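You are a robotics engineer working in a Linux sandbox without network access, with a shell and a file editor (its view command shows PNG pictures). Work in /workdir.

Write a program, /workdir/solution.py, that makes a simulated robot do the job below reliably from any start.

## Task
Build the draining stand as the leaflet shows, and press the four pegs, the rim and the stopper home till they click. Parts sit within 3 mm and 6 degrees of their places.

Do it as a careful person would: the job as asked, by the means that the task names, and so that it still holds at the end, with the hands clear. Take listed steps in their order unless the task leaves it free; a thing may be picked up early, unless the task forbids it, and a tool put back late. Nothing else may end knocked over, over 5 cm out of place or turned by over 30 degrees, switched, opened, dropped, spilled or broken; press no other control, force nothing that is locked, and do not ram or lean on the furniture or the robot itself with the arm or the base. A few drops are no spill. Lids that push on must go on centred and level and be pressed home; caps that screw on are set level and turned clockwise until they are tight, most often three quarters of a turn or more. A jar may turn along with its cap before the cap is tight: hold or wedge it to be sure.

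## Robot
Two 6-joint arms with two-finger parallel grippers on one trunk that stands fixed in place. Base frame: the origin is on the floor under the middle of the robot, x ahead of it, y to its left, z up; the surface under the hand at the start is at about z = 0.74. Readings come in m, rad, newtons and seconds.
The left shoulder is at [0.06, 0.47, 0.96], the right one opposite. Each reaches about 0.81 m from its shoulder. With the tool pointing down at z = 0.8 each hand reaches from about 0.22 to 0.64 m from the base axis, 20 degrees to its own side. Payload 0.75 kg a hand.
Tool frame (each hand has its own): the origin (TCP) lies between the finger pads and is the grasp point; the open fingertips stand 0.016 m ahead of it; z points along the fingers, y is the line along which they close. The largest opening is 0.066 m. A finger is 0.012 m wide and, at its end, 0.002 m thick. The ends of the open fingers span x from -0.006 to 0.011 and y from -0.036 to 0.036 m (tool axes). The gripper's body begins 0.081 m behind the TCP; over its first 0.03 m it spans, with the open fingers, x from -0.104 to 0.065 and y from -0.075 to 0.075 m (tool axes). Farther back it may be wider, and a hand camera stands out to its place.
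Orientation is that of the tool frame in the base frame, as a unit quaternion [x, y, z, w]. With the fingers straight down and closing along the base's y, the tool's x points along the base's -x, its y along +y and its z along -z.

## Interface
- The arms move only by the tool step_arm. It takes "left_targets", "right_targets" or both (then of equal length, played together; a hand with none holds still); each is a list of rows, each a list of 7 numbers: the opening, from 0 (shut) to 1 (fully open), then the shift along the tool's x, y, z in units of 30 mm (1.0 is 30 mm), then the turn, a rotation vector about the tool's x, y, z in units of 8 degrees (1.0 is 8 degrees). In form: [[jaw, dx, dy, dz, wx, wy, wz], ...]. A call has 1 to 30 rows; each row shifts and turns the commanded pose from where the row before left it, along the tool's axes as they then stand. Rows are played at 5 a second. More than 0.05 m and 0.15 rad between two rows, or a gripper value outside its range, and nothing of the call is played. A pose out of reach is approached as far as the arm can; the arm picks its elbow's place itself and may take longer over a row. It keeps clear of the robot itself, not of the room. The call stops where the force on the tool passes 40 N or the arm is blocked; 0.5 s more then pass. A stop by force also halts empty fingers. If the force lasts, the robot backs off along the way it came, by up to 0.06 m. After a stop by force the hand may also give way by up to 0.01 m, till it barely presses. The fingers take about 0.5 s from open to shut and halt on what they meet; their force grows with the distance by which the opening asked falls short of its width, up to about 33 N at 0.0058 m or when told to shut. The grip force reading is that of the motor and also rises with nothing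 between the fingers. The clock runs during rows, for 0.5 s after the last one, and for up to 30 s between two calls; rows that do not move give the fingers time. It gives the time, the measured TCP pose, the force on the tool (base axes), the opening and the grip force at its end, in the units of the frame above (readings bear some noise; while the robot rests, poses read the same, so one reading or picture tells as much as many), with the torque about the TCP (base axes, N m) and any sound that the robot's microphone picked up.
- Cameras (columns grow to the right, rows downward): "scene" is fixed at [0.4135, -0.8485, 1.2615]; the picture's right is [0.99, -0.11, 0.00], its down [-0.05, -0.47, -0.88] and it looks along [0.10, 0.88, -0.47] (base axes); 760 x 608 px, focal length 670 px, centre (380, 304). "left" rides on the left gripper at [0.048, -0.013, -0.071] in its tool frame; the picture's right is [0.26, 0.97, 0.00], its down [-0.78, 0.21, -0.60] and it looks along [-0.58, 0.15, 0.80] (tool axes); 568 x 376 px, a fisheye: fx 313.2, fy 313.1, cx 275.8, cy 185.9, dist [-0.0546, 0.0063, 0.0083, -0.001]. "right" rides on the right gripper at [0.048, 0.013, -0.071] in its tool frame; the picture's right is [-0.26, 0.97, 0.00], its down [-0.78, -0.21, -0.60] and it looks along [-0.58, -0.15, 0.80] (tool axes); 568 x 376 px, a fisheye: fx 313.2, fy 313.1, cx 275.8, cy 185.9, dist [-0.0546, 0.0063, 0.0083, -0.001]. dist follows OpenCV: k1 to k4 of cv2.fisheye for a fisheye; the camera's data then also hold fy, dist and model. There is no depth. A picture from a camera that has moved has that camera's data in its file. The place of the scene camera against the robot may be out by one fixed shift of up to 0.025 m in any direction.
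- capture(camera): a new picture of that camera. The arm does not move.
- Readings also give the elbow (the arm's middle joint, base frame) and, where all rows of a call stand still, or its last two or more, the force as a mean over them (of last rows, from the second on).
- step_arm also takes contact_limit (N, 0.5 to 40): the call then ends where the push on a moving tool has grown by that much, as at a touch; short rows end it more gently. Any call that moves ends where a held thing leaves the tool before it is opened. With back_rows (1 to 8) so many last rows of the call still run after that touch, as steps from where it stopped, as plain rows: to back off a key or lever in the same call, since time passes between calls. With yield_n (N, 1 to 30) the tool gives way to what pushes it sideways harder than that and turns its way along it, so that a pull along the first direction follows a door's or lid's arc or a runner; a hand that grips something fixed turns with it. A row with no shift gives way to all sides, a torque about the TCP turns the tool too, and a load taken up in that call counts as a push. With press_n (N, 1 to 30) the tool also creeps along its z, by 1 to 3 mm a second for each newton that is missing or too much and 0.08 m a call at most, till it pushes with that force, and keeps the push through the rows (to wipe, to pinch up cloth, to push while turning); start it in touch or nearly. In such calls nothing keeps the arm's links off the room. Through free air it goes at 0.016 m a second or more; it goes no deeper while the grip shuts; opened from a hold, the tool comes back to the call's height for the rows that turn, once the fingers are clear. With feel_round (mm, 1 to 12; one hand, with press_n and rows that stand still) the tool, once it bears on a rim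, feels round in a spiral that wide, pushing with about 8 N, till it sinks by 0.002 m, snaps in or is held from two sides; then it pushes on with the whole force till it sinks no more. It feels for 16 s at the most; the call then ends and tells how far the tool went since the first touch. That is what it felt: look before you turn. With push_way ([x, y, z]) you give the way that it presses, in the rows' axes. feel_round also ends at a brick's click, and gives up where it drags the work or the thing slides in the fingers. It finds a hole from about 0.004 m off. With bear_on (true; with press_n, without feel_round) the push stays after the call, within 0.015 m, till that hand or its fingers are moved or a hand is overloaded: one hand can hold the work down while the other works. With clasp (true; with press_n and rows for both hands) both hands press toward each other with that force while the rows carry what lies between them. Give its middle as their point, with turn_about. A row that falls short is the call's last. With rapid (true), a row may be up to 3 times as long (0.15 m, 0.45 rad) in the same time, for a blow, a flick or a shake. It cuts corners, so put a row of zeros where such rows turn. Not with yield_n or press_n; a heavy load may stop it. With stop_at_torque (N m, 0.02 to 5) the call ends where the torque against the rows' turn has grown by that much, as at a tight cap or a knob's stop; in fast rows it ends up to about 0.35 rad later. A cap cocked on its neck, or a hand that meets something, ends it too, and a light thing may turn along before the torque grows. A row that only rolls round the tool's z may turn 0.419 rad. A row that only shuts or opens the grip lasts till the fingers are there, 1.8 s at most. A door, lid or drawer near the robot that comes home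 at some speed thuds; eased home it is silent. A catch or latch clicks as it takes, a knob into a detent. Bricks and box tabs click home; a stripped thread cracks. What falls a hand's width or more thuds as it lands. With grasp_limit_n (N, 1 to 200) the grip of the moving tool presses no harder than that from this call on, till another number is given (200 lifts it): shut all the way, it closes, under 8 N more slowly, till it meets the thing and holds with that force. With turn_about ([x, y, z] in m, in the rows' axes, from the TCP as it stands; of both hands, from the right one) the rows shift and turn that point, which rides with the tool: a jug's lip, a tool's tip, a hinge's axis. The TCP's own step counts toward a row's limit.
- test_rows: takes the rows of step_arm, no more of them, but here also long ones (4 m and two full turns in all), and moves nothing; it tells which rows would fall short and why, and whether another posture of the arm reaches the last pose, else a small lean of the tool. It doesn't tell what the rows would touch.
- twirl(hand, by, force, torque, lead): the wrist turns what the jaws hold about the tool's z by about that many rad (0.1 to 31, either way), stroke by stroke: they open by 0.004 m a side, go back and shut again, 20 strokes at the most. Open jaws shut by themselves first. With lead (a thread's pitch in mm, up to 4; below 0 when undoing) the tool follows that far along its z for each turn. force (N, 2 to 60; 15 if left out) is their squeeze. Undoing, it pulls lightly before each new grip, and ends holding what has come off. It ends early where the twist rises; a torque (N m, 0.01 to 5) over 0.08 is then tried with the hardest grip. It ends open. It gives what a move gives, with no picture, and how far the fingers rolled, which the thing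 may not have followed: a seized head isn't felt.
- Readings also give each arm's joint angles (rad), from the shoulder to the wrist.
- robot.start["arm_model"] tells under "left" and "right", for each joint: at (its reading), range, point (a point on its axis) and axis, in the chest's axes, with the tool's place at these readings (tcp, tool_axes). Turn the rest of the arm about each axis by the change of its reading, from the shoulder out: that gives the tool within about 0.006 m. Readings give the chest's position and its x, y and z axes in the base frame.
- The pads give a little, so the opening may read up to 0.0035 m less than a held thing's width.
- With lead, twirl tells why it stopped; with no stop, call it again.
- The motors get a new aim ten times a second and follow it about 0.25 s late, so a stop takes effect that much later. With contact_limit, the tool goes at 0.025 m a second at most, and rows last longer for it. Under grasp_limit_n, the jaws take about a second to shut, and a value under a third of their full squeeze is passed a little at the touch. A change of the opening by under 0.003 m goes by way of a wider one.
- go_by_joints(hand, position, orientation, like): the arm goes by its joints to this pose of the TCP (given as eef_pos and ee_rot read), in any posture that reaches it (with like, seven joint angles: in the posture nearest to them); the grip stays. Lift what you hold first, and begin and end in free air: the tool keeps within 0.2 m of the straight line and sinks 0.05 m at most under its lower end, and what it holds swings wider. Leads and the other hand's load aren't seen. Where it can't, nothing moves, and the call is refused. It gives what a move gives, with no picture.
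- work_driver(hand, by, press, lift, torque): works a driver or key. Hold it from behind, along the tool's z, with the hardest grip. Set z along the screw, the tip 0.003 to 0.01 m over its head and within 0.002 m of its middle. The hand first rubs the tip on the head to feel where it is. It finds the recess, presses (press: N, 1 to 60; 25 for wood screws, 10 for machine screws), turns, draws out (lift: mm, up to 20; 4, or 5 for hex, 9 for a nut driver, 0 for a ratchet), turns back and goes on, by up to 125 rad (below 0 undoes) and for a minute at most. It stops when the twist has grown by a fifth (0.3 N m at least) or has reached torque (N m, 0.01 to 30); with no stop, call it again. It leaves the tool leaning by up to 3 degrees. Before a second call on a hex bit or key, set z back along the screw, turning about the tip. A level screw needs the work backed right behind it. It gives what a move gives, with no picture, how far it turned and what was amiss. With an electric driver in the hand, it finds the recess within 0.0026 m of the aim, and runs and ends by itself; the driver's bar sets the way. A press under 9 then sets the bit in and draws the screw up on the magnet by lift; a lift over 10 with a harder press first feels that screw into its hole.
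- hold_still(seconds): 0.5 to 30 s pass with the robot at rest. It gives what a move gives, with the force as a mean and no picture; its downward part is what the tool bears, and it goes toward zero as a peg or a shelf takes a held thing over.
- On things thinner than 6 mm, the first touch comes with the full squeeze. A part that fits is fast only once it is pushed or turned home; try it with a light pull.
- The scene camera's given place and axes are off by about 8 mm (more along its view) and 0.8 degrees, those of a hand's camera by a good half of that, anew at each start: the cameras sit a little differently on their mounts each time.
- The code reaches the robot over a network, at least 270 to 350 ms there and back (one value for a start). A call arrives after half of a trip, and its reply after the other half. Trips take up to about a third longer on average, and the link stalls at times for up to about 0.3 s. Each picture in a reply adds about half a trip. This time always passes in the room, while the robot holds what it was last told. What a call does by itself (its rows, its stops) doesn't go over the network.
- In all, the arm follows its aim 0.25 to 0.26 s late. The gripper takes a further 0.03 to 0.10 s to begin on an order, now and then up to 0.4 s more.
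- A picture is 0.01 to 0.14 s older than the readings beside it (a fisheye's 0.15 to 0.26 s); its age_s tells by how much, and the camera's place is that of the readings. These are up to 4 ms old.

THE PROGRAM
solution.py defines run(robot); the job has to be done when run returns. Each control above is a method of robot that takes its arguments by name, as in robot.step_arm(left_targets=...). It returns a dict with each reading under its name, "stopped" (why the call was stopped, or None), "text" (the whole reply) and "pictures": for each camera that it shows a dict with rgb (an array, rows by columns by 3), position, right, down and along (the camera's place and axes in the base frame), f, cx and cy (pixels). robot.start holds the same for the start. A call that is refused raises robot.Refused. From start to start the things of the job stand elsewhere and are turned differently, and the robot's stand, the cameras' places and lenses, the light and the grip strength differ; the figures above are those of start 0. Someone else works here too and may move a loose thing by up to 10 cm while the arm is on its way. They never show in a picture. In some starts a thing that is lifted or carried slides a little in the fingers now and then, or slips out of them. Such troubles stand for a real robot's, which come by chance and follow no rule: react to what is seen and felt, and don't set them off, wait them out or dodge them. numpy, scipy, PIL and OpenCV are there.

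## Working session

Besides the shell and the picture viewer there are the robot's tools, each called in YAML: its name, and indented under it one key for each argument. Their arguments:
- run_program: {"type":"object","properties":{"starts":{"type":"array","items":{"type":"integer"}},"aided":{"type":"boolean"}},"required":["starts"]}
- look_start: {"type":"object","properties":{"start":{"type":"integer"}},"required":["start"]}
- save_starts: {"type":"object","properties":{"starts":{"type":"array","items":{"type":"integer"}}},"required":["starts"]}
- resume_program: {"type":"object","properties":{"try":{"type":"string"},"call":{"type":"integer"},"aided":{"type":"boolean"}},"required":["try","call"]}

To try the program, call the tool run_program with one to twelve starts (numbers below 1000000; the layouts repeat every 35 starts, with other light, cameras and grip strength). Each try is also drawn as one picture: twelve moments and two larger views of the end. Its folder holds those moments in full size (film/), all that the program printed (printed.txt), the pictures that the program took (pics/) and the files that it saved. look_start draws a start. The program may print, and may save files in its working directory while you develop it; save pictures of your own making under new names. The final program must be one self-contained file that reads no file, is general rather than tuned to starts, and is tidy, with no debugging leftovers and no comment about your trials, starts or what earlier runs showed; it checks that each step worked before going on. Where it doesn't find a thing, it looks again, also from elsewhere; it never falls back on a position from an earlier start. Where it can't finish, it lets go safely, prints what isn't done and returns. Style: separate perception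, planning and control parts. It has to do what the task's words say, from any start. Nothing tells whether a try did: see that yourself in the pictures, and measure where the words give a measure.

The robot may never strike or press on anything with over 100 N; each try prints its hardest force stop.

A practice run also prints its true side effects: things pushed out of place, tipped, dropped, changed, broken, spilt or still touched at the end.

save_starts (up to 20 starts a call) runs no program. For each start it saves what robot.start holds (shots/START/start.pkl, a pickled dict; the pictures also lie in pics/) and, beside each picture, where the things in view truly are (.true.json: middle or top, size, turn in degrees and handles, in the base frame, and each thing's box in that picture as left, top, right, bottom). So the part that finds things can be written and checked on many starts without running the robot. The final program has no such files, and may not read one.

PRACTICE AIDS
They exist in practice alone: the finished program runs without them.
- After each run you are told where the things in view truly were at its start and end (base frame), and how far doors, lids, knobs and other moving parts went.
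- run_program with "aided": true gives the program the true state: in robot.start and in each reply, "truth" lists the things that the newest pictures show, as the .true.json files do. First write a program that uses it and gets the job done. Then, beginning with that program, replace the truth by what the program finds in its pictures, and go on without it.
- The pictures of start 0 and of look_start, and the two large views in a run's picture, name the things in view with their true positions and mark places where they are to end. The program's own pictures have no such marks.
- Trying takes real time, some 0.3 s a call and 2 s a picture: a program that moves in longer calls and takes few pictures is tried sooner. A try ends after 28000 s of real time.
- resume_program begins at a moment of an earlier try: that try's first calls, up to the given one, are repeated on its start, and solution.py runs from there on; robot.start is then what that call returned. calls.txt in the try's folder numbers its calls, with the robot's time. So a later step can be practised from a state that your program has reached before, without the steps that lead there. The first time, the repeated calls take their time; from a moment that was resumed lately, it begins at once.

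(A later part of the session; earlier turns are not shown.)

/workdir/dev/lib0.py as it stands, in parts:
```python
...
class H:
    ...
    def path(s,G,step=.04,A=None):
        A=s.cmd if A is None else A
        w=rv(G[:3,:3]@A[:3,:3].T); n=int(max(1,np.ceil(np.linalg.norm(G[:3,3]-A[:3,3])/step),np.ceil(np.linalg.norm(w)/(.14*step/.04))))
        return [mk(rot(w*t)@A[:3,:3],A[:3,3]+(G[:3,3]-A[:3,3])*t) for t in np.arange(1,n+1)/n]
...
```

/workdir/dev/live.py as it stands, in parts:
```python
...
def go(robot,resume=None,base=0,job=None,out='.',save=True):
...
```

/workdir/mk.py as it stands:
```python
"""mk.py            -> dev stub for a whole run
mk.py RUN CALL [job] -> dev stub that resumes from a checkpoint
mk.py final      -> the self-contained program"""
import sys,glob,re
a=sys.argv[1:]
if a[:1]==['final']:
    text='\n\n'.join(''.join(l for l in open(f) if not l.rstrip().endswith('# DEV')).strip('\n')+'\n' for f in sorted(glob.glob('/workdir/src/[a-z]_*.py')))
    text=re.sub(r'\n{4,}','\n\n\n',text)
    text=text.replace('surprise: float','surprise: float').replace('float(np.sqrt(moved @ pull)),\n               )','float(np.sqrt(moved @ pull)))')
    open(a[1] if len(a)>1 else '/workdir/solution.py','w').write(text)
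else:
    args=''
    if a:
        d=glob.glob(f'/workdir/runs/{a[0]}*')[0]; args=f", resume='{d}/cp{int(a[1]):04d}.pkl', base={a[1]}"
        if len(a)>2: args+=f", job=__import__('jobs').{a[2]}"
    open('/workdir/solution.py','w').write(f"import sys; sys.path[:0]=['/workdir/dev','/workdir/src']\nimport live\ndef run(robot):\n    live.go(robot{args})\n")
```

run_program:
  starts: [222,228,229,232,233,235,236,237,240,241,242,244]

```text
start 222: the program ran to its end; ended at 1401 s after 537 calls; force stops 0; side effects: none; picture: runs/025_start222/film.png
truly, at the start (base frame, m): draining base middle [0.525, 0.015, 0.763], turned -90.0 degrees; plate rail middle [0.463, 0.45, 0.749], turned 176.0 degrees; plate rail middle [0.42, 0.28, 0.761], turned -90.0 degrees; peg bar middle [0.37, 0.015, 0.762], turned -90.0 degrees; plate hoop middle [0.55, 0.385, 0.802], turned -90.0 degrees; plate hoop middle [0.55, 0.349, 0.802], turned -90.0 degrees; plate hoop middle [0.55, 0.313, 0.802], turned -90.0 degrees; plate hoop middle [0.55, 0.277, 0.802], turned -90.0 degrees; plate hoop middle [0.55, 0.241, 0.802], turned -90.0 degrees; plate hoop middle [0.55, 0.205, 0.802], turned -90.0 degrees; drain grid middle [0.499, -0.176, 0.756], turned -23.0 degrees; cutlery sleeve middle [0.385, -0.458, 0.768], turned 177.0 degrees; glass peg middle [0.585, -0.197, 0.806], turned -90.0 degrees; glass peg middle [0.585, -0.242, 0.806], turned -90.0 degrees; glass peg middle [0.585, -0.287, 0.806], turned -90.0 degrees; glass peg middle [0.585, -0.332, 0.806], turned -90.0 degrees
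truly, at the end (base frame, m): draining base middle [0.482, 0.02, 0.763], turned -89.0 degrees; plate rail middle [0.484, 0.054, 0.769], turned -89.0 degrees; plate rail middle [0.554, 0.056, 0.769], turned -89.0 degrees; peg bar middle [0.42, 0.053, 0.77], turned -89.0 degrees; plate hoop middle [0.518, 0.125, 0.806], turned 91.0 degrees; plate hoop middle [0.518, 0.097, 0.806], turned -89.0 degrees; plate hoop middle [0.518, 0.069, 0.806], turned -89.0 degrees; plate hoop middle [0.519, 0.041, 0.806], turned -89.0 degrees; plate hoop middle [0.519, 0.013, 0.806], turned -89.0 degrees; plate hoop middle [0.52, -0.015, 0.806], turned -89.0 degrees; cutlery sleeve middle [0.528, -0.084, 0.802], turned -20.0 degrees; glass peg middle [0.419, 0.119, 0.814], turned -19.0 degrees; glass peg middle [0.419, 0.075, 0.814], turned -88.0 degrees; glass peg middle [0.42, 0.03, 0.814], turned -108.0 degrees; glass peg middle [0.42, -0.014, 0.814], turned -141.0 degrees; sleeve rim middle [0.528, -0.084, 0.846], turned -113.0 degrees
Setback: the rail lies otherwise than it seemed.
Setback: the hoop is not home.
Setback: the peg does not enter its seat.
Setback: the peg does not enter its seat.
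The stand is built.

start 228: the program ran to its end; ended at 1159 s after 462 calls; force stops 0; side effects: none; picture: runs/025_start228/film.png
truly, at the start (base frame, m): draining base middle [0.53, 0.126, 0.763], turned -89.0 degrees; plate rail middle [0.352, 0.305, 0.761], turned 107.0 degrees; plate rail middle [0.443, 0.444, 0.761], turned -93.0 degrees; peg bar middle [0.346, 0.061, 0.762], turned 100.0 degrees; plate hoop middle [0.547, 0.496, 0.802], turned -89.0 degrees; plate hoop middle [0.548, 0.46, 0.802], turned -89.0 degrees; plate hoop middle [0.549, 0.424, 0.802], turned -89.0 degrees; plate hoop middle [0.55, 0.388, 0.802], turned -89.0 degrees; plate hoop middle [0.55, 0.352, 0.802], turned -89.0 degrees; plate hoop middle [0.551, 0.316, 0.802], turned -89.0 degrees; drain grid middle [0.413, -0.13, 0.756], turned 83.0 degrees; cutlery sleeve middle [0.514, -0.336, 0.768], turned -4.0 degrees; glass peg middle [0.594, -0.086, 0.806], turned -89.0 degrees; glass peg middle [0.595, -0.131, 0.806], turned -89.0 degrees; glass peg middle [0.596, -0.176, 0.806], turned -89.0 degrees; glass peg middle [0.597, -0.221, 0.806], turned -89.0 degrees
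truly, at the end (base frame, m): draining base middle [0.436, 0.13, 0.763], turned -88.0 degrees; plate rail middle [0.508, 0.166, 0.769], turned -88.0 degrees; plate rail middle [0.438, 0.164, 0.769], turned -88.0 degrees; peg bar middle [0.374, 0.163, 0.77], turned 92.0 degrees; plate hoop middle [0.471, 0.235, 0.806], turned -89.0 degrees; plate hoop middle [0.472, 0.207, 0.806], turned -89.0 degrees; plate hoop middle [0.472, 0.179, 0.806], turned -89.0 degrees; plate hoop middle [0.473, 0.151, 0.806], turned -89.0 degrees; plate hoop middle [0.473, 0.123, 0.806], turned -89.0 degrees; plate hoop middle [0.474, 0.095, 0.806], turned -88.0 degrees; cutlery sleeve middle [0.485, 0.028, 0.802], turned 138.0 degrees; glass peg middle [0.372, 0.228, 0.814], turned -31.0 degrees; glass peg middle [0.373, 0.184, 0.814], turned -44.0 degrees; glass peg middle [0.374, 0.141, 0.814], turned -90.0 degrees; glass peg middle [0.375, 0.097, 0.814], turned -90.0 degrees; sleeve rim middle [0.485, 0.028, 0.846], turned 4.0 degrees
Setback: the peg does not enter its seat.
The stand is built.

start 229: the program ran to its end; ended at 1048 s after 421 calls; force stops 0; side effects: none; picture: runs/025_start229/film.png
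truly, at the start (base frame, m): draining base middle [0.575, 0.015, 0.763], turned -90.0 degrees; plate rail middle [0.415, 0.28, 0.761], turned -90.0 degrees; plate rail middle [0.499, 0.341, 0.761], turned -84.0 degrees; peg bar middle [0.404, -0.027, 0.762], turned 85.0 degrees; plate hoop middle [0.6, 0.385, 0.802], turned -90.0 degrees; plate hoop middle [0.6, 0.349, 0.802], turned -90.0 degrees; plate hoop middle [0.6, 0.313, 0.802], turned -90.0 degrees; plate hoop middle [0.6, 0.277, 0.802], turned -90.0 degrees; plate hoop middle [0.6, 0.241, 0.802], turned -90.0 degrees; plate hoop middle [0.6, 0.205, 0.802], turned -90.0 degrees; drain grid middle [0.584, -0.438, 0.744], turned -2.0 degrees; cutlery sleeve middle [0.521, -0.29, 0.794], turned 3.0 degrees; glass peg middle [0.635, -0.197, 0.806], turned -90.0 degrees; glass peg middle [0.635, -0.242, 0.806], turned -90.0 degrees; glass peg middle [0.635, -0.287, 0.806], turned -90.0 degrees; glass peg middle [0.635, -0.332, 0.806], turned -90.0 degrees
truly, at the end (base frame, m): draining base middle [0.481, 0.019, 0.763], turned -89.0 degrees; plate rail middle [0.552, 0.055, 0.769], turned -89.0 degrees; plate rail middle [0.483, 0.054, 0.769], turned 91.0 degrees; peg bar middle [0.419, 0.053, 0.77], turned -89.0 degrees; plate hoop middle [0.516, 0.125, 0.806], turned -89.0 degrees; plate hoop middle [0.517, 0.097, 0.806], turned -89.0 degrees; plate hoop middle [0.517, 0.068, 0.806], turned -89.0 degrees; plate hoop middle [0.518, 0.041, 0.806], turned -89.0 degrees; plate hoop middle [0.518, 0.012, 0.806], turned -89.0 degrees; plate hoop middle [0.518, -0.016, 0.806], turned -89.0 degrees; cutlery sleeve middle [0.528, -0.085, 0.802], turned 5.0 degrees; glass peg middle [0.418, 0.119, 0.814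], turned -88.0 degrees; glass peg middle [0.419, 0.075, 0.814], turned -75.0 degrees; glass peg middle [0.419, 0.03, 0.814], turned -42.0 degrees; glass peg middle [0.42, -0.013, 0.814], turned -31.0 degrees; sleeve rim middle [0.528, -0.085, 0.846], turned -153.0 degrees
The stand is built.

start 232: the program ran to its end; ended at 1325 s after 501 calls; force stops 0; side effects: none; picture: runs/025_start232/film.png
truly, at the start (base frame, m): draining base middle [0.525, 0.015, 0.763], turned -90.0 degrees; plate rail middle [0.365, 0.28, 0.761], turned -90.0 degrees; plate rail middle [0.455, 0.278, 0.761], turned 84.0 degrees; peg bar middle [0.374, -0.004, 0.762], turned -78.0 degrees; plate hoop middle [0.55, 0.385, 0.802], turned -90.0 degrees; plate hoop middle [0.55, 0.349, 0.802], turned -90.0 degrees; plate hoop middle [0.55, 0.313, 0.802], turned -90.0 degrees; plate hoop middle [0.55, 0.277, 0.802], turned -90.0 degrees; plate hoop middle [0.55, 0.241, 0.802], turned -90.0 degrees; plate hoop middle [0.55, 0.205, 0.802], turned -90.0 degrees; drain grid middle [0.453, -0.197, 0.756], turned 47.0 degrees; cutlery sleeve middle [0.668, -0.315, 0.782], turned -19.0 degrees; glass peg middle [0.585, -0.198, 0.806], turned -90.0 degrees; glass peg middle [0.585, -0.243, 0.806], turned -90.0 degrees; glass peg middle [0.585, -0.288, 0.806], turned -90.0 degrees; glass peg middle [0.585, -0.333, 0.806], turned -90.0 degrees
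truly, at the end (base frame, m): draining base middle [0.433, 0.019, 0.763], turned -89.0 degrees; plate rail middle [0.434, 0.053, 0.769], turned -89.0 degrees; plate rail middle [0.504, 0.054, 0.769], turned -90.0 degrees; peg bar middle [0.371, 0.052, 0.77], turned -89.0 degrees; plate hoop middle [0.468, 0.124, 0.806], turned -90.0 degrees; plate hoop middle [0.469, 0.096, 0.806], turned 91.0 degrees; plate hoop middle [0.469, 0.067, 0.806], turned 91.0 degrees; plate hoop middle [0.469, 0.039, 0.806], turned -89.0 degrees; plate hoop middle [0.47, 0.011, 0.806], turned -89.0 degrees; plate hoop middle [0.47, -0.017, 0.806], turned -89.0 degrees; drain grid middle [0.479, -0.085, 0.764], turned 107.0 degrees; cutlery sleeve middle [0.478, -0.085, 0.802], turned 12.0 degrees; glass peg middle [0.37, 0.118, 0.814], turned -108.0 degrees; glass peg middle [0.37, 0.074, 0.814], turned -106.0 degrees; glass peg middle [0.371, 0.03, 0.814], turned -62.0 degrees; glass peg middle [0.371, -0.014, 0.814], turned -59.0 degrees
Setback: the peg bar slipped out of the fingers.
Setback: the rail slipped out of the fingers.
Setback: the peg does not enter its seat.
The stand is built.

start 233: the program ran to its end; ended at 1085 s after 422 calls; force stops 0; side effects: none; picture: runs/025_start233/film.png
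truly, at the start (base frame, m): draining base middle [0.526, 0.049, 0.763], turned -90.0 degrees; plate rail middle [0.343, 0.404, 0.761], turned -80.0 degrees; plate rail middle [0.419, 0.313, 0.761], turned -90.0 degrees; peg bar middle [0.371, 0.048, 0.762], turned -90.0 degrees; plate hoop middle [0.548, 0.419, 0.802], turned -90.0 degrees; plate hoop middle [0.549, 0.383, 0.802], turned -90.0 degrees; plate hoop middle [0.549, 0.347, 0.802], turned -90.0 degrees; plate hoop middle [0.549, 0.311, 0.802], turned -90.0 degrees; plate hoop middle [0.549, 0.275, 0.802], turned -90.0 degrees; plate hoop middle [0.55, 0.239, 0.802], turned -90.0 degrees; drain grid middle [0.703, -0.228, 0.744], turned 145.0 degrees; cutlery sleeve middle [0.512, -0.197, 0.794], turned -78.0 degrees; glass peg middle [0.588, -0.163, 0.806], turned -90.0 degrees; glass peg middle [0.588, -0.208, 0.806], turned -90.0 degrees; glass peg middle [0.589, -0.253, 0.806], turned -90.0 degrees; glass peg middle [0.589, -0.298, 0.806], turned -90.0 degrees
truly, at the end (base frame, m): draining base middle [0.519, 0.027, 0.763], turned -89.0 degrees; plate rail middle [0.521, 0.061, 0.769], turned 91.0 degrees; plate rail middle [0.591, 0.062, 0.769], turned -89.0 degrees; peg bar middle [0.457, 0.06, 0.77], turned -89.0 degrees; plate hoop middle [0.555, 0.132, 0.806], turned -89.0 degrees; plate hoop middle [0.555, 0.104, 0.806], turned -89.0 degrees; plate hoop middle [0.556, 0.076, 0.806], turned -89.0 degrees; plate hoop middle [0.556, 0.048, 0.806], turned -89.0 degrees; plate hoop middle [0.556, 0.02, 0.806], turned -89.0 degrees; plate hoop middle [0.556, -0.009, 0.806], turned -89.0 degrees; cutlery sleeve middle [0.565, -0.077, 0.802], turned -134.0 degrees; glass peg middle [0.456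, 0.126, 0.814], turned -106.0 degrees; glass peg middle [0.456, 0.082, 0.815], turned -90.0 degrees; glass peg middle [0.457, 0.038, 0.815], turned -119.0 degrees; glass peg middle [0.457, -0.006, 0.814], turned -119.0 degrees; sleeve rim middle [0.565, -0.077, 0.846], turned -138.0 degrees
Setback: the hoop is not home.
The stand is built.

start 235: the program ran to its end; ended at 1077 s after 449 calls; force stops 0; side effects: none; picture: runs/025_start235/film.png
truly, at the start (base frame, m): draining base middle [0.525, 0.015, 0.763], turned -90.0 degrees; plate rail middle [0.34, 0.315, 0.761], turned -108.0 degrees; plate rail middle [0.421, 0.319, 0.761], turned 91.0 degrees; peg bar middle [0.329, -0.08, 0.762], turned 88.0 degrees; plate hoop middle [0.55, 0.385, 0.802], turned -90.0 degrees; plate hoop middle [0.55, 0.349, 0.802], turned -90.0 degrees; plate hoop middle [0.55, 0.313, 0.802], turned -90.0 degrees; plate hoop middle [0.55, 0.277, 0.802], turned -90.0 degrees; plate hoop middle [0.55, 0.241, 0.802], turned -90.0 degrees; plate hoop middle [0.55, 0.205, 0.802], turned -90.0 degrees; drain grid middle [0.713, -0.241, 0.744], turned -99.0 degrees; cutlery sleeve middle [0.587, -0.431, 0.782], turned 102.0 degrees; glass peg middle [0.585, -0.197, 0.806], turned -90.0 degrees; glass peg middle [0.585, -0.242, 0.806], turned -90.0 degrees; glass peg middle [0.585, -0.287, 0.806], turned -90.0 degrees; glass peg middle [0.585, -0.332, 0.806], turned -90.0 degrees
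truly, at the end (base frame, m): draining base middle [0.483, 0.021, 0.763], turned -89.0 degrees; plate rail middle [0.485, 0.055, 0.769], turned 91.0 degrees; plate rail middle [0.555, 0.056, 0.769], turned 91.0 degrees; peg bar middle [0.421, 0.054, 0.77], turned 91.0 degrees; plate hoop middle [0.518, 0.126, 0.806], turned 91.0 degrees; plate hoop middle [0.519, 0.098, 0.806], turned -89.0 degrees; plate hoop middle [0.519, 0.07, 0.806], turned -89.0 degrees; plate hoop middle [0.52, 0.041, 0.806], turned -90.0 degrees; plate hoop middle [0.52, 0.013, 0.806], turned -89.0 degrees; plate hoop middle [0.521, -0.014, 0.806], turned -89.0 degrees; cutlery sleeve middle [0.53, -0.083, 0.802], turned 70.0 degrees; glass peg middle [0.421, 0.12, 0.814], turned -108.0 degrees; glass peg middle [0.421, 0.076, 0.814], turned -106.0 degrees; glass peg middle [0.422, 0.032, 0.814], turned -106.0 degrees; glass peg middle [0.422, -0.012, 0.814], turned -119.0 degrees; sleeve rim middle [0.53, -0.083, 0.846], turned -116.0 degrees
Setback: the hoop does not enter its seat.
Setback: the hoop does not enter its seat.
The stand is built.

start 236: the program ran to its end; ended at 1010 s after 425 calls; force stops 0; side effects: none; picture: runs/025_start236/film.png
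truly, at the start (base frame, m): draining base middle [0.525, 0.015, 0.763], turned -90.0 degrees; plate rail middle [0.343, 0.314, 0.761], turned 91.0 degrees; plate rail middle [0.464, 0.288, 0.761], turned 88.0 degrees; peg bar middle [0.37, 0.015, 0.762], turned -90.0 degrees; plate hoop middle [0.55, 0.385, 0.802], turned -90.0 degrees; plate hoop middle [0.55, 0.349, 0.802], turned -90.0 degrees; plate hoop middle [0.55, 0.313, 0.802], turned -90.0 degrees; plate hoop middle [0.55, 0.277, 0.802], turned -90.0 degrees; plate hoop middle [0.55, 0.241, 0.802], turned -90.0 degrees; plate hoop middle [0.55, 0.205, 0.802], turned -90.0 degrees; drain grid middle [0.431, -0.402, 0.751], turned -140.0 degrees; cutlery sleeve middle [0.471, -0.284, 0.794], turned -5.0 degrees; glass peg middle [0.585, -0.197, 0.806], turned -90.0 degrees; glass peg middle [0.585, -0.242, 0.806], turned -90.0 degrees; glass peg middle [0.585, -0.287, 0.806], turned -90.0 degrees; glass peg middle [0.585, -0.332, 0.806], turned -90.0 degrees
truly, at the end (base frame, m): draining base middle [0.48, 0.018, 0.763], turned -90.0 degrees; plate rail middle [0.551, 0.051, 0.769], turned 90.0 degrees; plate rail middle [0.481, 0.052, 0.769], turned 90.0 degrees; peg bar middle [0.418, 0.053, 0.77], turned -90.0 degrees; plate hoop middle [0.517, 0.122, 0.806], turned 89.0 degrees; plate hoop middle [0.516, 0.094, 0.806], turned -90.0 degrees; plate hoop middle [0.516, 0.065, 0.806], turned -90.0 degrees; plate hoop middle [0.516, 0.037, 0.806], turned -90.0 degrees; plate hoop middle [0.516, 0.009, 0.806], turned -90.0 degrees; plate hoop middle [0.516, -0.019, 0.806], turned -90.0 degrees; cutlery sleeve middle [0.524, -0.086, 0.802], turned 65.0 degrees; glass peg middle [0.418, 0.119,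 0.814], turned -89.0 degrees; glass peg middle [0.418, 0.075, 0.814], turned -107.0 degrees; glass peg middle [0.417, 0.031, 0.814], turned -107.0 degrees; glass peg middle [0.417, -0.013, 0.814], turned -107.0 degrees; sleeve rim middle [0.524, -0.086, 0.846], turned 154.0 degrees
Setback: the peg bar lies otherwise than it seemed.
The stand is built.

start 237: the program ran to its end; ended at 1206 s after 489 calls; force stops 0; side effects: none; picture: runs/025_start237/film.png
truly, at the start (base frame, m): draining base middle [0.578, 0.018, 0.763], turned -89.0 degrees; plate rail middle [0.411, 0.278, 0.761], turned -89.0 degrees; plate rail middle [0.512, 0.335, 0.761], turned 97.0 degrees; peg bar middle [0.382, -0.021, 0.762], turned 82.0 degrees; plate hoop middle [0.593, 0.388, 0.802], turned -89.0 degrees; plate hoop middle [0.594, 0.352, 0.802], turned -89.0 degrees; plate hoop middle [0.595, 0.316, 0.802], turned -89.0 degrees; plate hoop middle [0.596, 0.28, 0.802], turned -89.0 degrees; plate hoop middle [0.597, 0.244, 0.802], turned -89.0 degrees; plate hoop middle [0.598, 0.208, 0.802], turned -89.0 degrees; drain grid middle [0.439, -0.17, 0.756], turned -9.0 degrees; cutlery sleeve middle [0.68, -0.413, 0.788], turned -176.0 degrees; glass peg middle [0.644, -0.193, 0.806], turned -89.0 degrees; glass peg middle [0.645, -0.238, 0.806], turned -89.0 degrees; glass peg middle [0.646, -0.283, 0.806], turned -89.0 degrees; glass peg middle [0.647, -0.328, 0.806], turned -89.0 degrees
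truly, at the end (base frame, m): draining base middle [0.486, 0.025, 0.763], turned -87.0 degrees; plate rail middle [0.556, 0.063, 0.769], turned -87.0 degrees; plate rail middle [0.486, 0.06, 0.769], turned 93.0 degrees; peg bar middle [0.423, 0.056, 0.77], turned -87.0 degrees; plate hoop middle [0.517, 0.131, 0.806], turned -87.0 degrees; plate hoop middle [0.518, 0.104, 0.806], turned -87.0 degrees; plate hoop middle [0.52, 0.075, 0.806], turned -87.0 degrees; plate hoop middle [0.522, 0.048, 0.806], turned -87.0 degrees; plate hoop middle [0.523, 0.019, 0.806], turned -87.0 degrees; plate hoop middle [0.524, -0.009, 0.806], turned -87.0 degrees; cutlery sleeve middle [0.536, -0.077, 0.802], turned -137.0 degrees; glass peg middle [0.419, 0.122, 0.814], turned -28.0 degrees; glass peg middle [0.421, 0.078, 0.814], turned -99.0 degrees; glass peg middle [0.424, 0.034, 0.814], turned -56.0 degrees; glass peg middle [0.426, -0.01, 0.814], turned -26.0 degrees; sleeve rim middle [0.536, -0.077, 0.846], turned -161.0 degrees
The stand is built.

start 240: the program ran to its end; ended at 938 s after 402 calls; force stops 0; side effects: none; picture: runs/025_start240/film.png
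truly, at the start (base frame, m): draining base middle [0.525, 0.015, 0.763], turned -90.0 degrees; plate rail middle [0.431, 0.361, 0.761], turned 99.0 degrees; plate rail middle [0.573, 0.45, 0.749], turned -171.0 degrees; peg bar middle [0.349, -0.012, 0.762], turned -67.0 degrees; plate hoop middle [0.55, 0.385, 0.802], turned -90.0 degrees; plate hoop middle [0.55, 0.349, 0.802], turned -90.0 degrees; plate hoop middle [0.55, 0.313, 0.802], turned -90.0 degrees; plate hoop middle [0.55, 0.277, 0.802], turned -90.0 degrees; plate hoop middle [0.55, 0.241, 0.802], turned -90.0 degrees; plate hoop middle [0.55, 0.205, 0.802], turned -90.0 degrees; drain grid middle [0.391, -0.328, 0.756], turned -1.0 degrees; cutlery sleeve middle [0.469, -0.364, 0.794], turned -173.0 degrees; glass peg middle [0.585, -0.197, 0.806], turned -90.0 degrees; glass peg middle [0.585, -0.242, 0.806], turned -90.0 degrees; glass peg middle [0.585, -0.287, 0.806], turned -90.0 degrees; glass peg middle [0.585, -0.332, 0.806], turned -90.0 degrees
truly, at the end (base frame, m): draining base middle [0.432, 0.022, 0.763], turned -89.0 degrees; plate rail middle [0.503, 0.058, 0.769], turned 91.0 degrees; plate rail middle [0.433, 0.056, 0.769], turned -89.0 degrees; peg bar middle [0.369, 0.055, 0.77], turned -89.0 degrees; plate hoop middle [0.466, 0.127, 0.806], turned -89.0 degrees; plate hoop middle [0.467, 0.099, 0.806], turned -89.0 degrees; plate hoop middle [0.468, 0.071, 0.806], turned -89.0 degrees; plate hoop middle [0.468, 0.043, 0.806], turned -89.0 degrees; plate hoop middle [0.469, 0.015, 0.806], turned -89.0 degrees; plate hoop middle [0.47, -0.013, 0.806], turned -89.0 degrees; cutlery sleeve middle [0.479, -0.081, 0.802], turned -144.0 degrees; glass peg middle [0.368,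 0.121, 0.814], turned -90.0 degrees; glass peg middle [0.369, 0.077, 0.814], turned -72.0 degrees; glass peg middle [0.37, 0.033, 0.814], turned -90.0 degrees; glass peg middle [0.371, -0.011, 0.814], turned -58.0 degrees; sleeve rim middle [0.479, -0.081, 0.846], turned -36.0 degrees
The stand is built.

start 241: the program ran to its end; ended at 1172 s after 436 calls; force stops 0; side effects: none; picture: runs/025_start241/film.png
truly, at the start (base frame, m): draining base middle [0.475, 0.115, 0.763], turned -90.0 degrees; plate rail middle [0.315, 0.38, 0.761], turned -90.0 degrees; plate rail middle [0.368, 0.472, 0.761], turned 97.0 degrees; peg bar middle [0.271, 0.075, 0.762], turned 92.0 degrees; plate hoop middle [0.5, 0.485, 0.802], turned -90.0 degrees; plate hoop middle [0.5, 0.449, 0.802], turned -90.0 degrees; plate hoop middle [0.5, 0.413, 0.802], turned -90.0 degrees; plate hoop middle [0.5, 0.377, 0.802], turned -90.0 degrees; plate hoop middle [0.5, 0.341, 0.802], turned -90.0 degrees; plate hoop middle [0.5, 0.305, 0.802], turned -90.0 degrees; drain grid middle [0.685, -0.21, 0.744], turned 4.0 degrees; cutlery sleeve middle [0.383, -0.282, 0.794], turned -125.0 degrees; glass peg middle [0.535, -0.097, 0.806], turned -90.0 degrees; glass peg middle [0.535, -0.142, 0.806], turned -90.0 degrees; glass peg middle [0.535, -0.187, 0.806], turned -90.0 degrees; glass peg middle [0.535, -0.232, 0.806], turned -90.0 degrees
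truly, at the end (base frame, m): draining base middle [0.469, 0.09, 0.763], turned -89.0 degrees; plate rail middle [0.541, 0.126, 0.769], turned 91.0 degrees; plate rail middle [0.471, 0.125, 0.769], turned 91.0 degrees; peg bar middle [0.407, 0.123, 0.77], turned 91.0 degrees; plate hoop middle [0.505, 0.196, 0.806], turned -89.0 degrees; plate hoop middle [0.505, 0.167, 0.806], turned -89.0 degrees; plate hoop middle [0.505, 0.139, 0.806], turned -89.0 degrees; plate hoop middle [0.505, 0.111, 0.806], turned 91.0 degrees; plate hoop middle [0.506, 0.083, 0.806], turned 91.0 degrees; plate hoop middle [0.506, 0.055, 0.806], turned 91.0 degrees; cutlery sleeve middle [0.515, -0.013, 0.802], turned -10.0 degrees; glass peg middle [0.406, 0.189, 0.814], turned -16.0 degrees; glass peg middle [0.406, 0.145, 0.815], turned -105.0 degrees; glass peg middle [0.407, 0.101, 0.814], turned -103.0 degrees; glass peg middle [0.408, 0.057, 0.814], turned -116.0 degrees; sleeve rim middle [0.515, -0.013, 0.846], turned 67.0 degrees
Setback: the grid slipped out of the fingers.
Setback: the peg bar lies otherwise than it seemed.
The stand is built.

start 242: the program ran to its end; ended at 1056 s after 414 calls; force stops 0; side effects: none; picture: runs/025_start242/film.png
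truly, at the start (base frame, m): draining base middle [0.52, 0.018, 0.763], turned -90.0 degrees; plate rail middle [0.362, 0.32, 0.761], turned -96.0 degrees; plate rail middle [0.438, 0.45, 0.758], turned 76.0 degrees; peg bar middle [0.365, 0.017, 0.762], turned -90.0 degrees; plate hoop middle [0.543, 0.389, 0.802], turned -90.0 degrees; plate hoop middle [0.543, 0.353, 0.802], turned -90.0 degrees; plate hoop middle [0.543, 0.317, 0.802], turned -90.0 degrees; plate hoop middle [0.543, 0.281, 0.802], turned -90.0 degrees; plate hoop middle [0.544, 0.245, 0.802], turned -90.0 degrees; plate hoop middle [0.544, 0.209, 0.802], turned -90.0 degrees; drain grid middle [0.444, -0.214, 0.756], turned -92.0 degrees; cutlery sleeve middle [0.473, -0.415, 0.788], turned -173.0 degrees; glass peg middle [0.581, -0.194, 0.806], turned -90.0 degrees; glass peg middle [0.582, -0.239, 0.806], turned -90.0 degrees; glass peg middle [0.582, -0.284, 0.806], turned -90.0 degrees; glass peg middle [0.582, -0.329, 0.806], turned -90.0 degrees
truly, at the end (base frame, m): draining base middle [0.428, 0.023, 0.763], turned -89.0 degrees; plate rail middle [0.499, 0.059, 0.769], turned -89.0 degrees; plate rail middle [0.429, 0.057, 0.769], turned -89.0 degrees; peg bar middle [0.366, 0.055, 0.77], turned -89.0 degrees; plate hoop middle [0.462, 0.128, 0.806], turned -88.0 degrees; plate hoop middle [0.463, 0.1, 0.806], turned -88.0 degrees; plate hoop middle [0.463, 0.072, 0.806], turned -89.0 degrees; plate hoop middle [0.464, 0.044, 0.806], turned -89.0 degrees; plate hoop middle [0.465, 0.016, 0.806], turned -89.0 degrees; plate hoop middle [0.466, -0.012, 0.806], turned -88.0 degrees; cutlery sleeve middle [0.475, -0.08, 0.802], turned -76.0 degrees; glass peg middle [0.364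, 0.121, 0.814], turned -105.0 degrees; glass peg middle [0.365, 0.077, 0.815], turned -105.0 degrees; glass peg middle [0.366, 0.033, 0.814], turned -89.0 degrees; glass peg middle [0.367, -0.011, 0.814], turned -74.0 degrees; sleeve rim middle [0.475, -0.08, 0.846], turned -175.0 degrees
The stand is built.

start 244: the program ran to its end; ended at 1071 s after 429 calls; force stops 0; side effects: none; picture: runs/025_start244/film.png
truly, at the start (base frame, m): draining base middle [0.525, 0.015, 0.763], turned -90.0 degrees; plate rail middle [0.334, 0.291, 0.761], turned 81.0 degrees; plate rail middle [0.446, 0.378, 0.761], turned 84.0 degrees; peg bar middle [0.359, -0.052, 0.762], turned -102.0 degrees; plate hoop middle [0.55, 0.385, 0.802], turned -90.0 degrees; plate hoop middle [0.55, 0.349, 0.802], turned -90.0 degrees; plate hoop middle [0.55, 0.313, 0.802], turned -90.0 degrees; plate hoop middle [0.55, 0.277, 0.802], turned -90.0 degrees; plate hoop middle [0.55, 0.241, 0.802], turned -90.0 degrees; plate hoop middle [0.55, 0.205, 0.802], turned -90.0 degrees; drain grid middle [0.668, -0.313, 0.744], turned -114.0 degrees; cutlery sleeve middle [0.317, -0.442, 0.768], turned 175.0 degrees; glass peg middle [0.585, -0.197, 0.806], turned -90.0 degrees; glass peg middle [0.585, -0.242, 0.806], turned -90.0 degrees; glass peg middle [0.585, -0.287, 0.806], turned -90.0 degrees; glass peg middle [0.585, -0.332, 0.806], turned -90.0 degrees
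truly, at the end (base frame, m): draining base middle [0.432, 0.019, 0.763], turned -89.0 degrees; plate rail middle [0.503, 0.055, 0.769], turned 91.0 degrees; plate rail middle [0.433, 0.053, 0.769], turned 91.0 degrees; peg bar middle [0.37, 0.052, 0.77], turned 91.0 degrees; plate hoop middle [0.466, 0.125, 0.806], turned -89.0 degrees; plate hoop middle [0.467, 0.096, 0.806], turned -88.0 degrees; plate hoop middle [0.467, 0.069, 0.806], turned -89.0 degrees; plate hoop middle [0.468, 0.041, 0.806], turned -89.0 degrees; plate hoop middle [0.469, 0.012, 0.806], turned -89.0 degrees; plate hoop middle [0.47, -0.016, 0.806], turned -89.0 degrees; cutlery sleeve middle [0.479, -0.084, 0.802], turned -58.0 degrees; glass peg middle [0.368, 0.118, 0.814], turned -88.0 degrees; glass peg middle [0.369, 0.074, 0.814], turned -105.0 degrees; glass peg middle [0.37, 0.03, 0.814], turned -89.0 degrees; glass peg middle [0.371, -0.014, 0.814], turned -29.0 degrees; sleeve rim middle [0.479, -0.084, 0.846], turned 26.0 degrees
The stand is built.
```

```bash
cd /workdir; for r in runs/025*; do echo "$r snaps $(grep -c 'heard.*snap' $r/say.txt) other: $(grep 'heard' $r/say.txt | grep -v snap | cut -c1-40 | tr '\n' ';') $(grep -h '^[0-9]* stock' $r/say.txt | cut -c1-14) $(grep inspect $r/say.txt | tail -1)"; done | cut -c1-220; for r in runs/025*; do echo "$r: $(grep -h SETBACK $r/say.txt | cut -c1-60 | tr '\n' ';')"; done | cut -c1-300; ls runs/025_start232/film | tr '\n' ' '
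```

```text
runs/025_start222 snaps 6 other:  34 stock 0.85  534    inspect 15 seen, doubted []
runs/025_start228 snaps 6 other:  34 stock 0.80  459    inspect 14 seen, doubted []
runs/025_start229 snaps 6 other:  34 stock 0.83  418    inspect 12 seen, doubted []
runs/025_start232 snaps 6 other:  34 stock 0.84  498    inspect 14 seen, doubted []
runs/025_start233 snaps 6 other:  34 stock 0.76  420    inspect 14 seen, doubted []
runs/025_start235 snaps 6 other:  34 stock 0.83  447    inspect 15 seen, doubted []
runs/025_start236 snaps 6 other:  34 stock 0.85  423    inspect 14 seen, doubted []
runs/025_start237 snaps 6 other:  34 stock 0.79  487    inspect 13 seen, doubted []
runs/025_start240 snaps 6 other:  34 stock 0.82  400    inspect 14 seen, doubted []
runs/025_start241 snaps 6 other:  34 stock 0.82  433    inspect 14 seen, doubted []
runs/025_start242 snaps 6 other:  34 stock 0.80  411    inspect 14 seen, doubted []
runs/025_start244 snaps 6 other:  34 stock 0.84  425    inspect 14 seen, doubted []
runs/025_start222: 65 SETBACK the rail lies otherwise than it seemed;156 SETBACK the hoop is not home;432 SETBACK the peg does not enter its seat;492 SETBACK the peg does not enter its seat;
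runs/025_start228: 366 SETBACK the peg does not enter its seat;
runs/025_start229: 
runs/025_start232: 42 SETBACK the peg bar slipped out of the fingers;110 SETBACK the rail slipped out of the fingers;418 SETBACK the peg does not enter its seat;
runs/025_start233: 147 SETBACK the hoop is not home;
runs/025_start235: 152 SETBACK the hoop does not enter its seat;169 SETBACK the hoop does not enter its seat;
runs/025_start236: 308 SETBACK the peg bar lies otherwise than it seemed;
runs/025_start237: 
runs/025_start240: 
runs/025_start241: 203 SETBACK the grid slipped out of the fingers;315 SETBACK the peg bar lies otherwise than it seemed;
runs/025_start242: 
runs/025_start244: 
00_0s.png 01_41s.png 02_102s.png 03_147s.png 04_231s.png 05_340s.png 06_423s.png 07_586s.png 08_816s.png 09_1070s.png 10_1188s.png 11_1325s.png 
```

View /workdir/runs/025_start232/film.png

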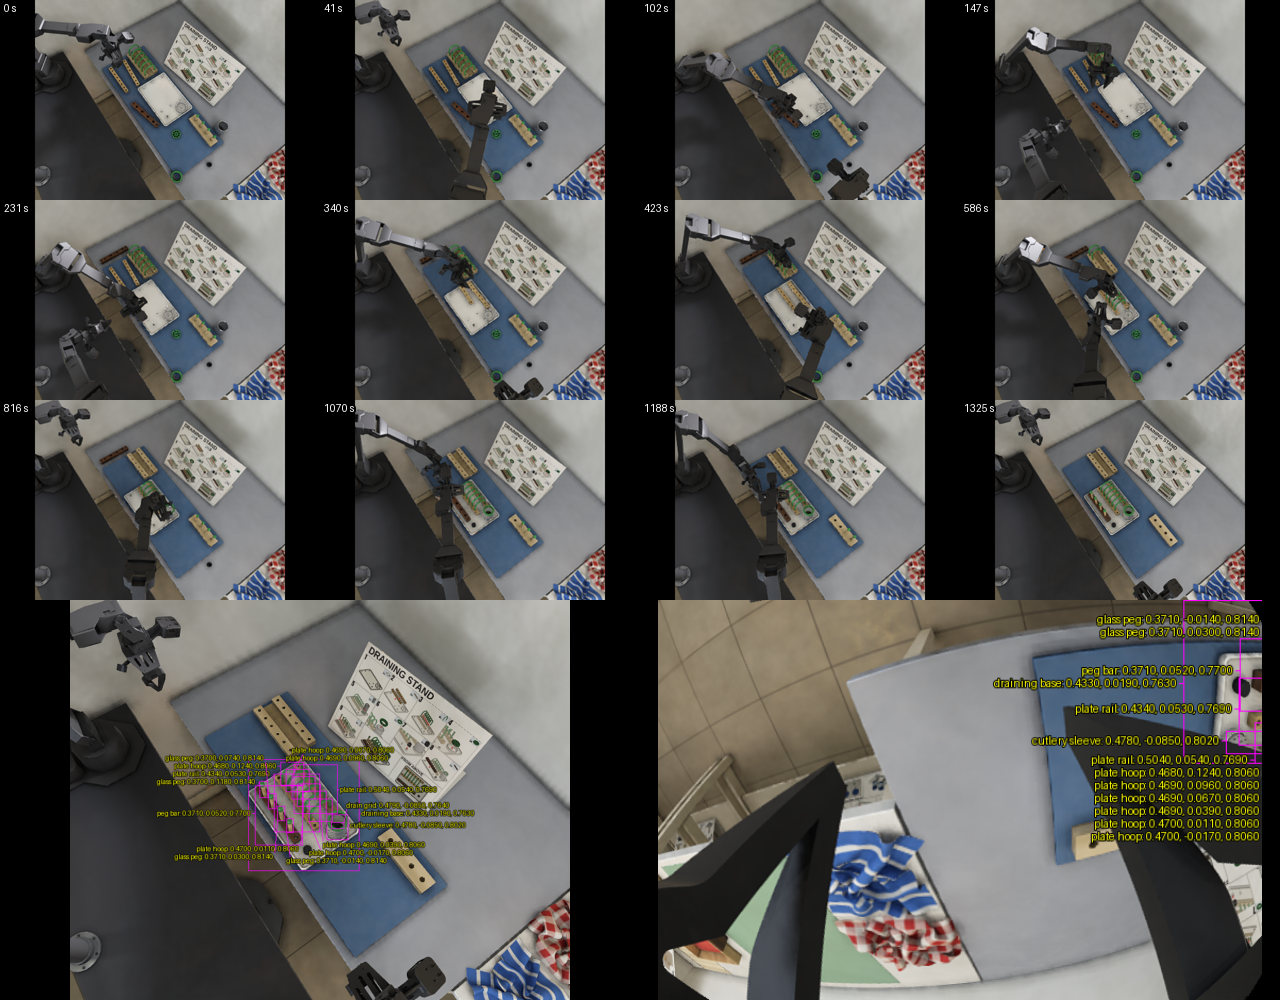

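```bash
cd /workdir; sed -n '/^41[5-9] == check/,/^46/p;' runs/025_start222/say.txt | cut -c1-150 | head -60; echo; awk '$1>=345 && $1<=385' runs/025_start228/say.txt | cut -c1-150
```

```text
345    gripped 12.6 of 13.8
347    held 0.76 gap 12.6
349    watch 0.34 -> 1.00
352    over ['base', 'peg']: miss 2.20 h 29.1 tilt 0.7 l0.93 r0.81 F [ 3.5 12.6 -1.6] gap 12.6
353    settle [-0.17 -0.    5.18]
354    settle [ 0.16 -0.1   3.68]
355    settle [-0.98  0.41 -0.13]
355    aligned: miss 1.06 h 18.9 tilt 0.0  F [ -2.  -13.1   1. ] gap 12.6
356    pecked: miss 1.93 h 13.5 tilt 0.6  F [2.  7.9 0.6] gap 12.6
358    settle [-0.4  -1.54 -1.62]
359    settle [-2.03 -1.16 -2.25]
360    settle [-0.27 -1.09 -2.6 ]
360    aligned: miss 1.12 h 16.4 tilt 0.2  F [ 3.1 12.7 -1.8] gap 12.6
361    pecked: miss 1.48 h 13.7 tilt 0.5  F [0.8 0.8 1. ] gap 12.6
363    settle [-1.08 -0.45 -4.25]
364    settle [0.09 0.1  1.23]
364    aligned: miss 0.13 h 20.2 tilt 0.1  F [-1.5 -9.1 -2.3] gap 12.6
365    pecked: miss 2.32 h 16.7 tilt 0.8  F [ -2.3 -11.8   2.3] gap 12.6
366 SETBACK the peg does not enter its seat
369    watch 0.34 -> 1.00
372    over ['base', 'peg']: miss 0.63 h 35.4 tilt 0.6 l0.91 r0.89 F [-0.8  0.9  2. ] gap 12.6
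373    settle [-0.85  1.26  2.89]
374    settle [-0.16  0.95  1.18]
375    settle [-0.83 -1.87 -3.63]
375    aligned: miss 2.05 h 15.4 tilt 0.5  F [ 0.7  6.  -3.9] gap 12.6
376    pecked: miss 0.98 h 12.7 tilt 0.4  F [ 1.8 11.4  0.2] gap 12.6
378    settle [ 0.41 -1.27 -2.76]
379    settle [-0.01  0.64  2.67]
380    settle [-1.23 -1.09 -4.84]
380    aligned: miss 1.97 h 14.2 tilt 0.7  F [ -3.  -12.9  -0.6] gap 12.6
381    pecked: miss 2.84 h 17.8 tilt 0.4  F [ -4.3 -18.3   4. ] gap 12.6
383    settle [-0.34 -0.6  -2.81]
384    settle [ 0.09 -0.39  0.86]
384    aligned: miss 0.20 h 19.9 tilt 0.3  F [ 2.3  9.7 -1.9] gap 12.6
385    pecked: miss 0.61 h 11.7 tilt 0.2  F [ 0.8  5.6 -0.4] gap 12.6
```

```bash
cd /workdir; cat > solution.py <<'E'
import sys; sys.path[:0]=['/workdir/dev','/workdir/src']
import live, jobs
def run(robot):
    live.go(robot, job=jobs.mixed)
E
```

```text
(no output)
```

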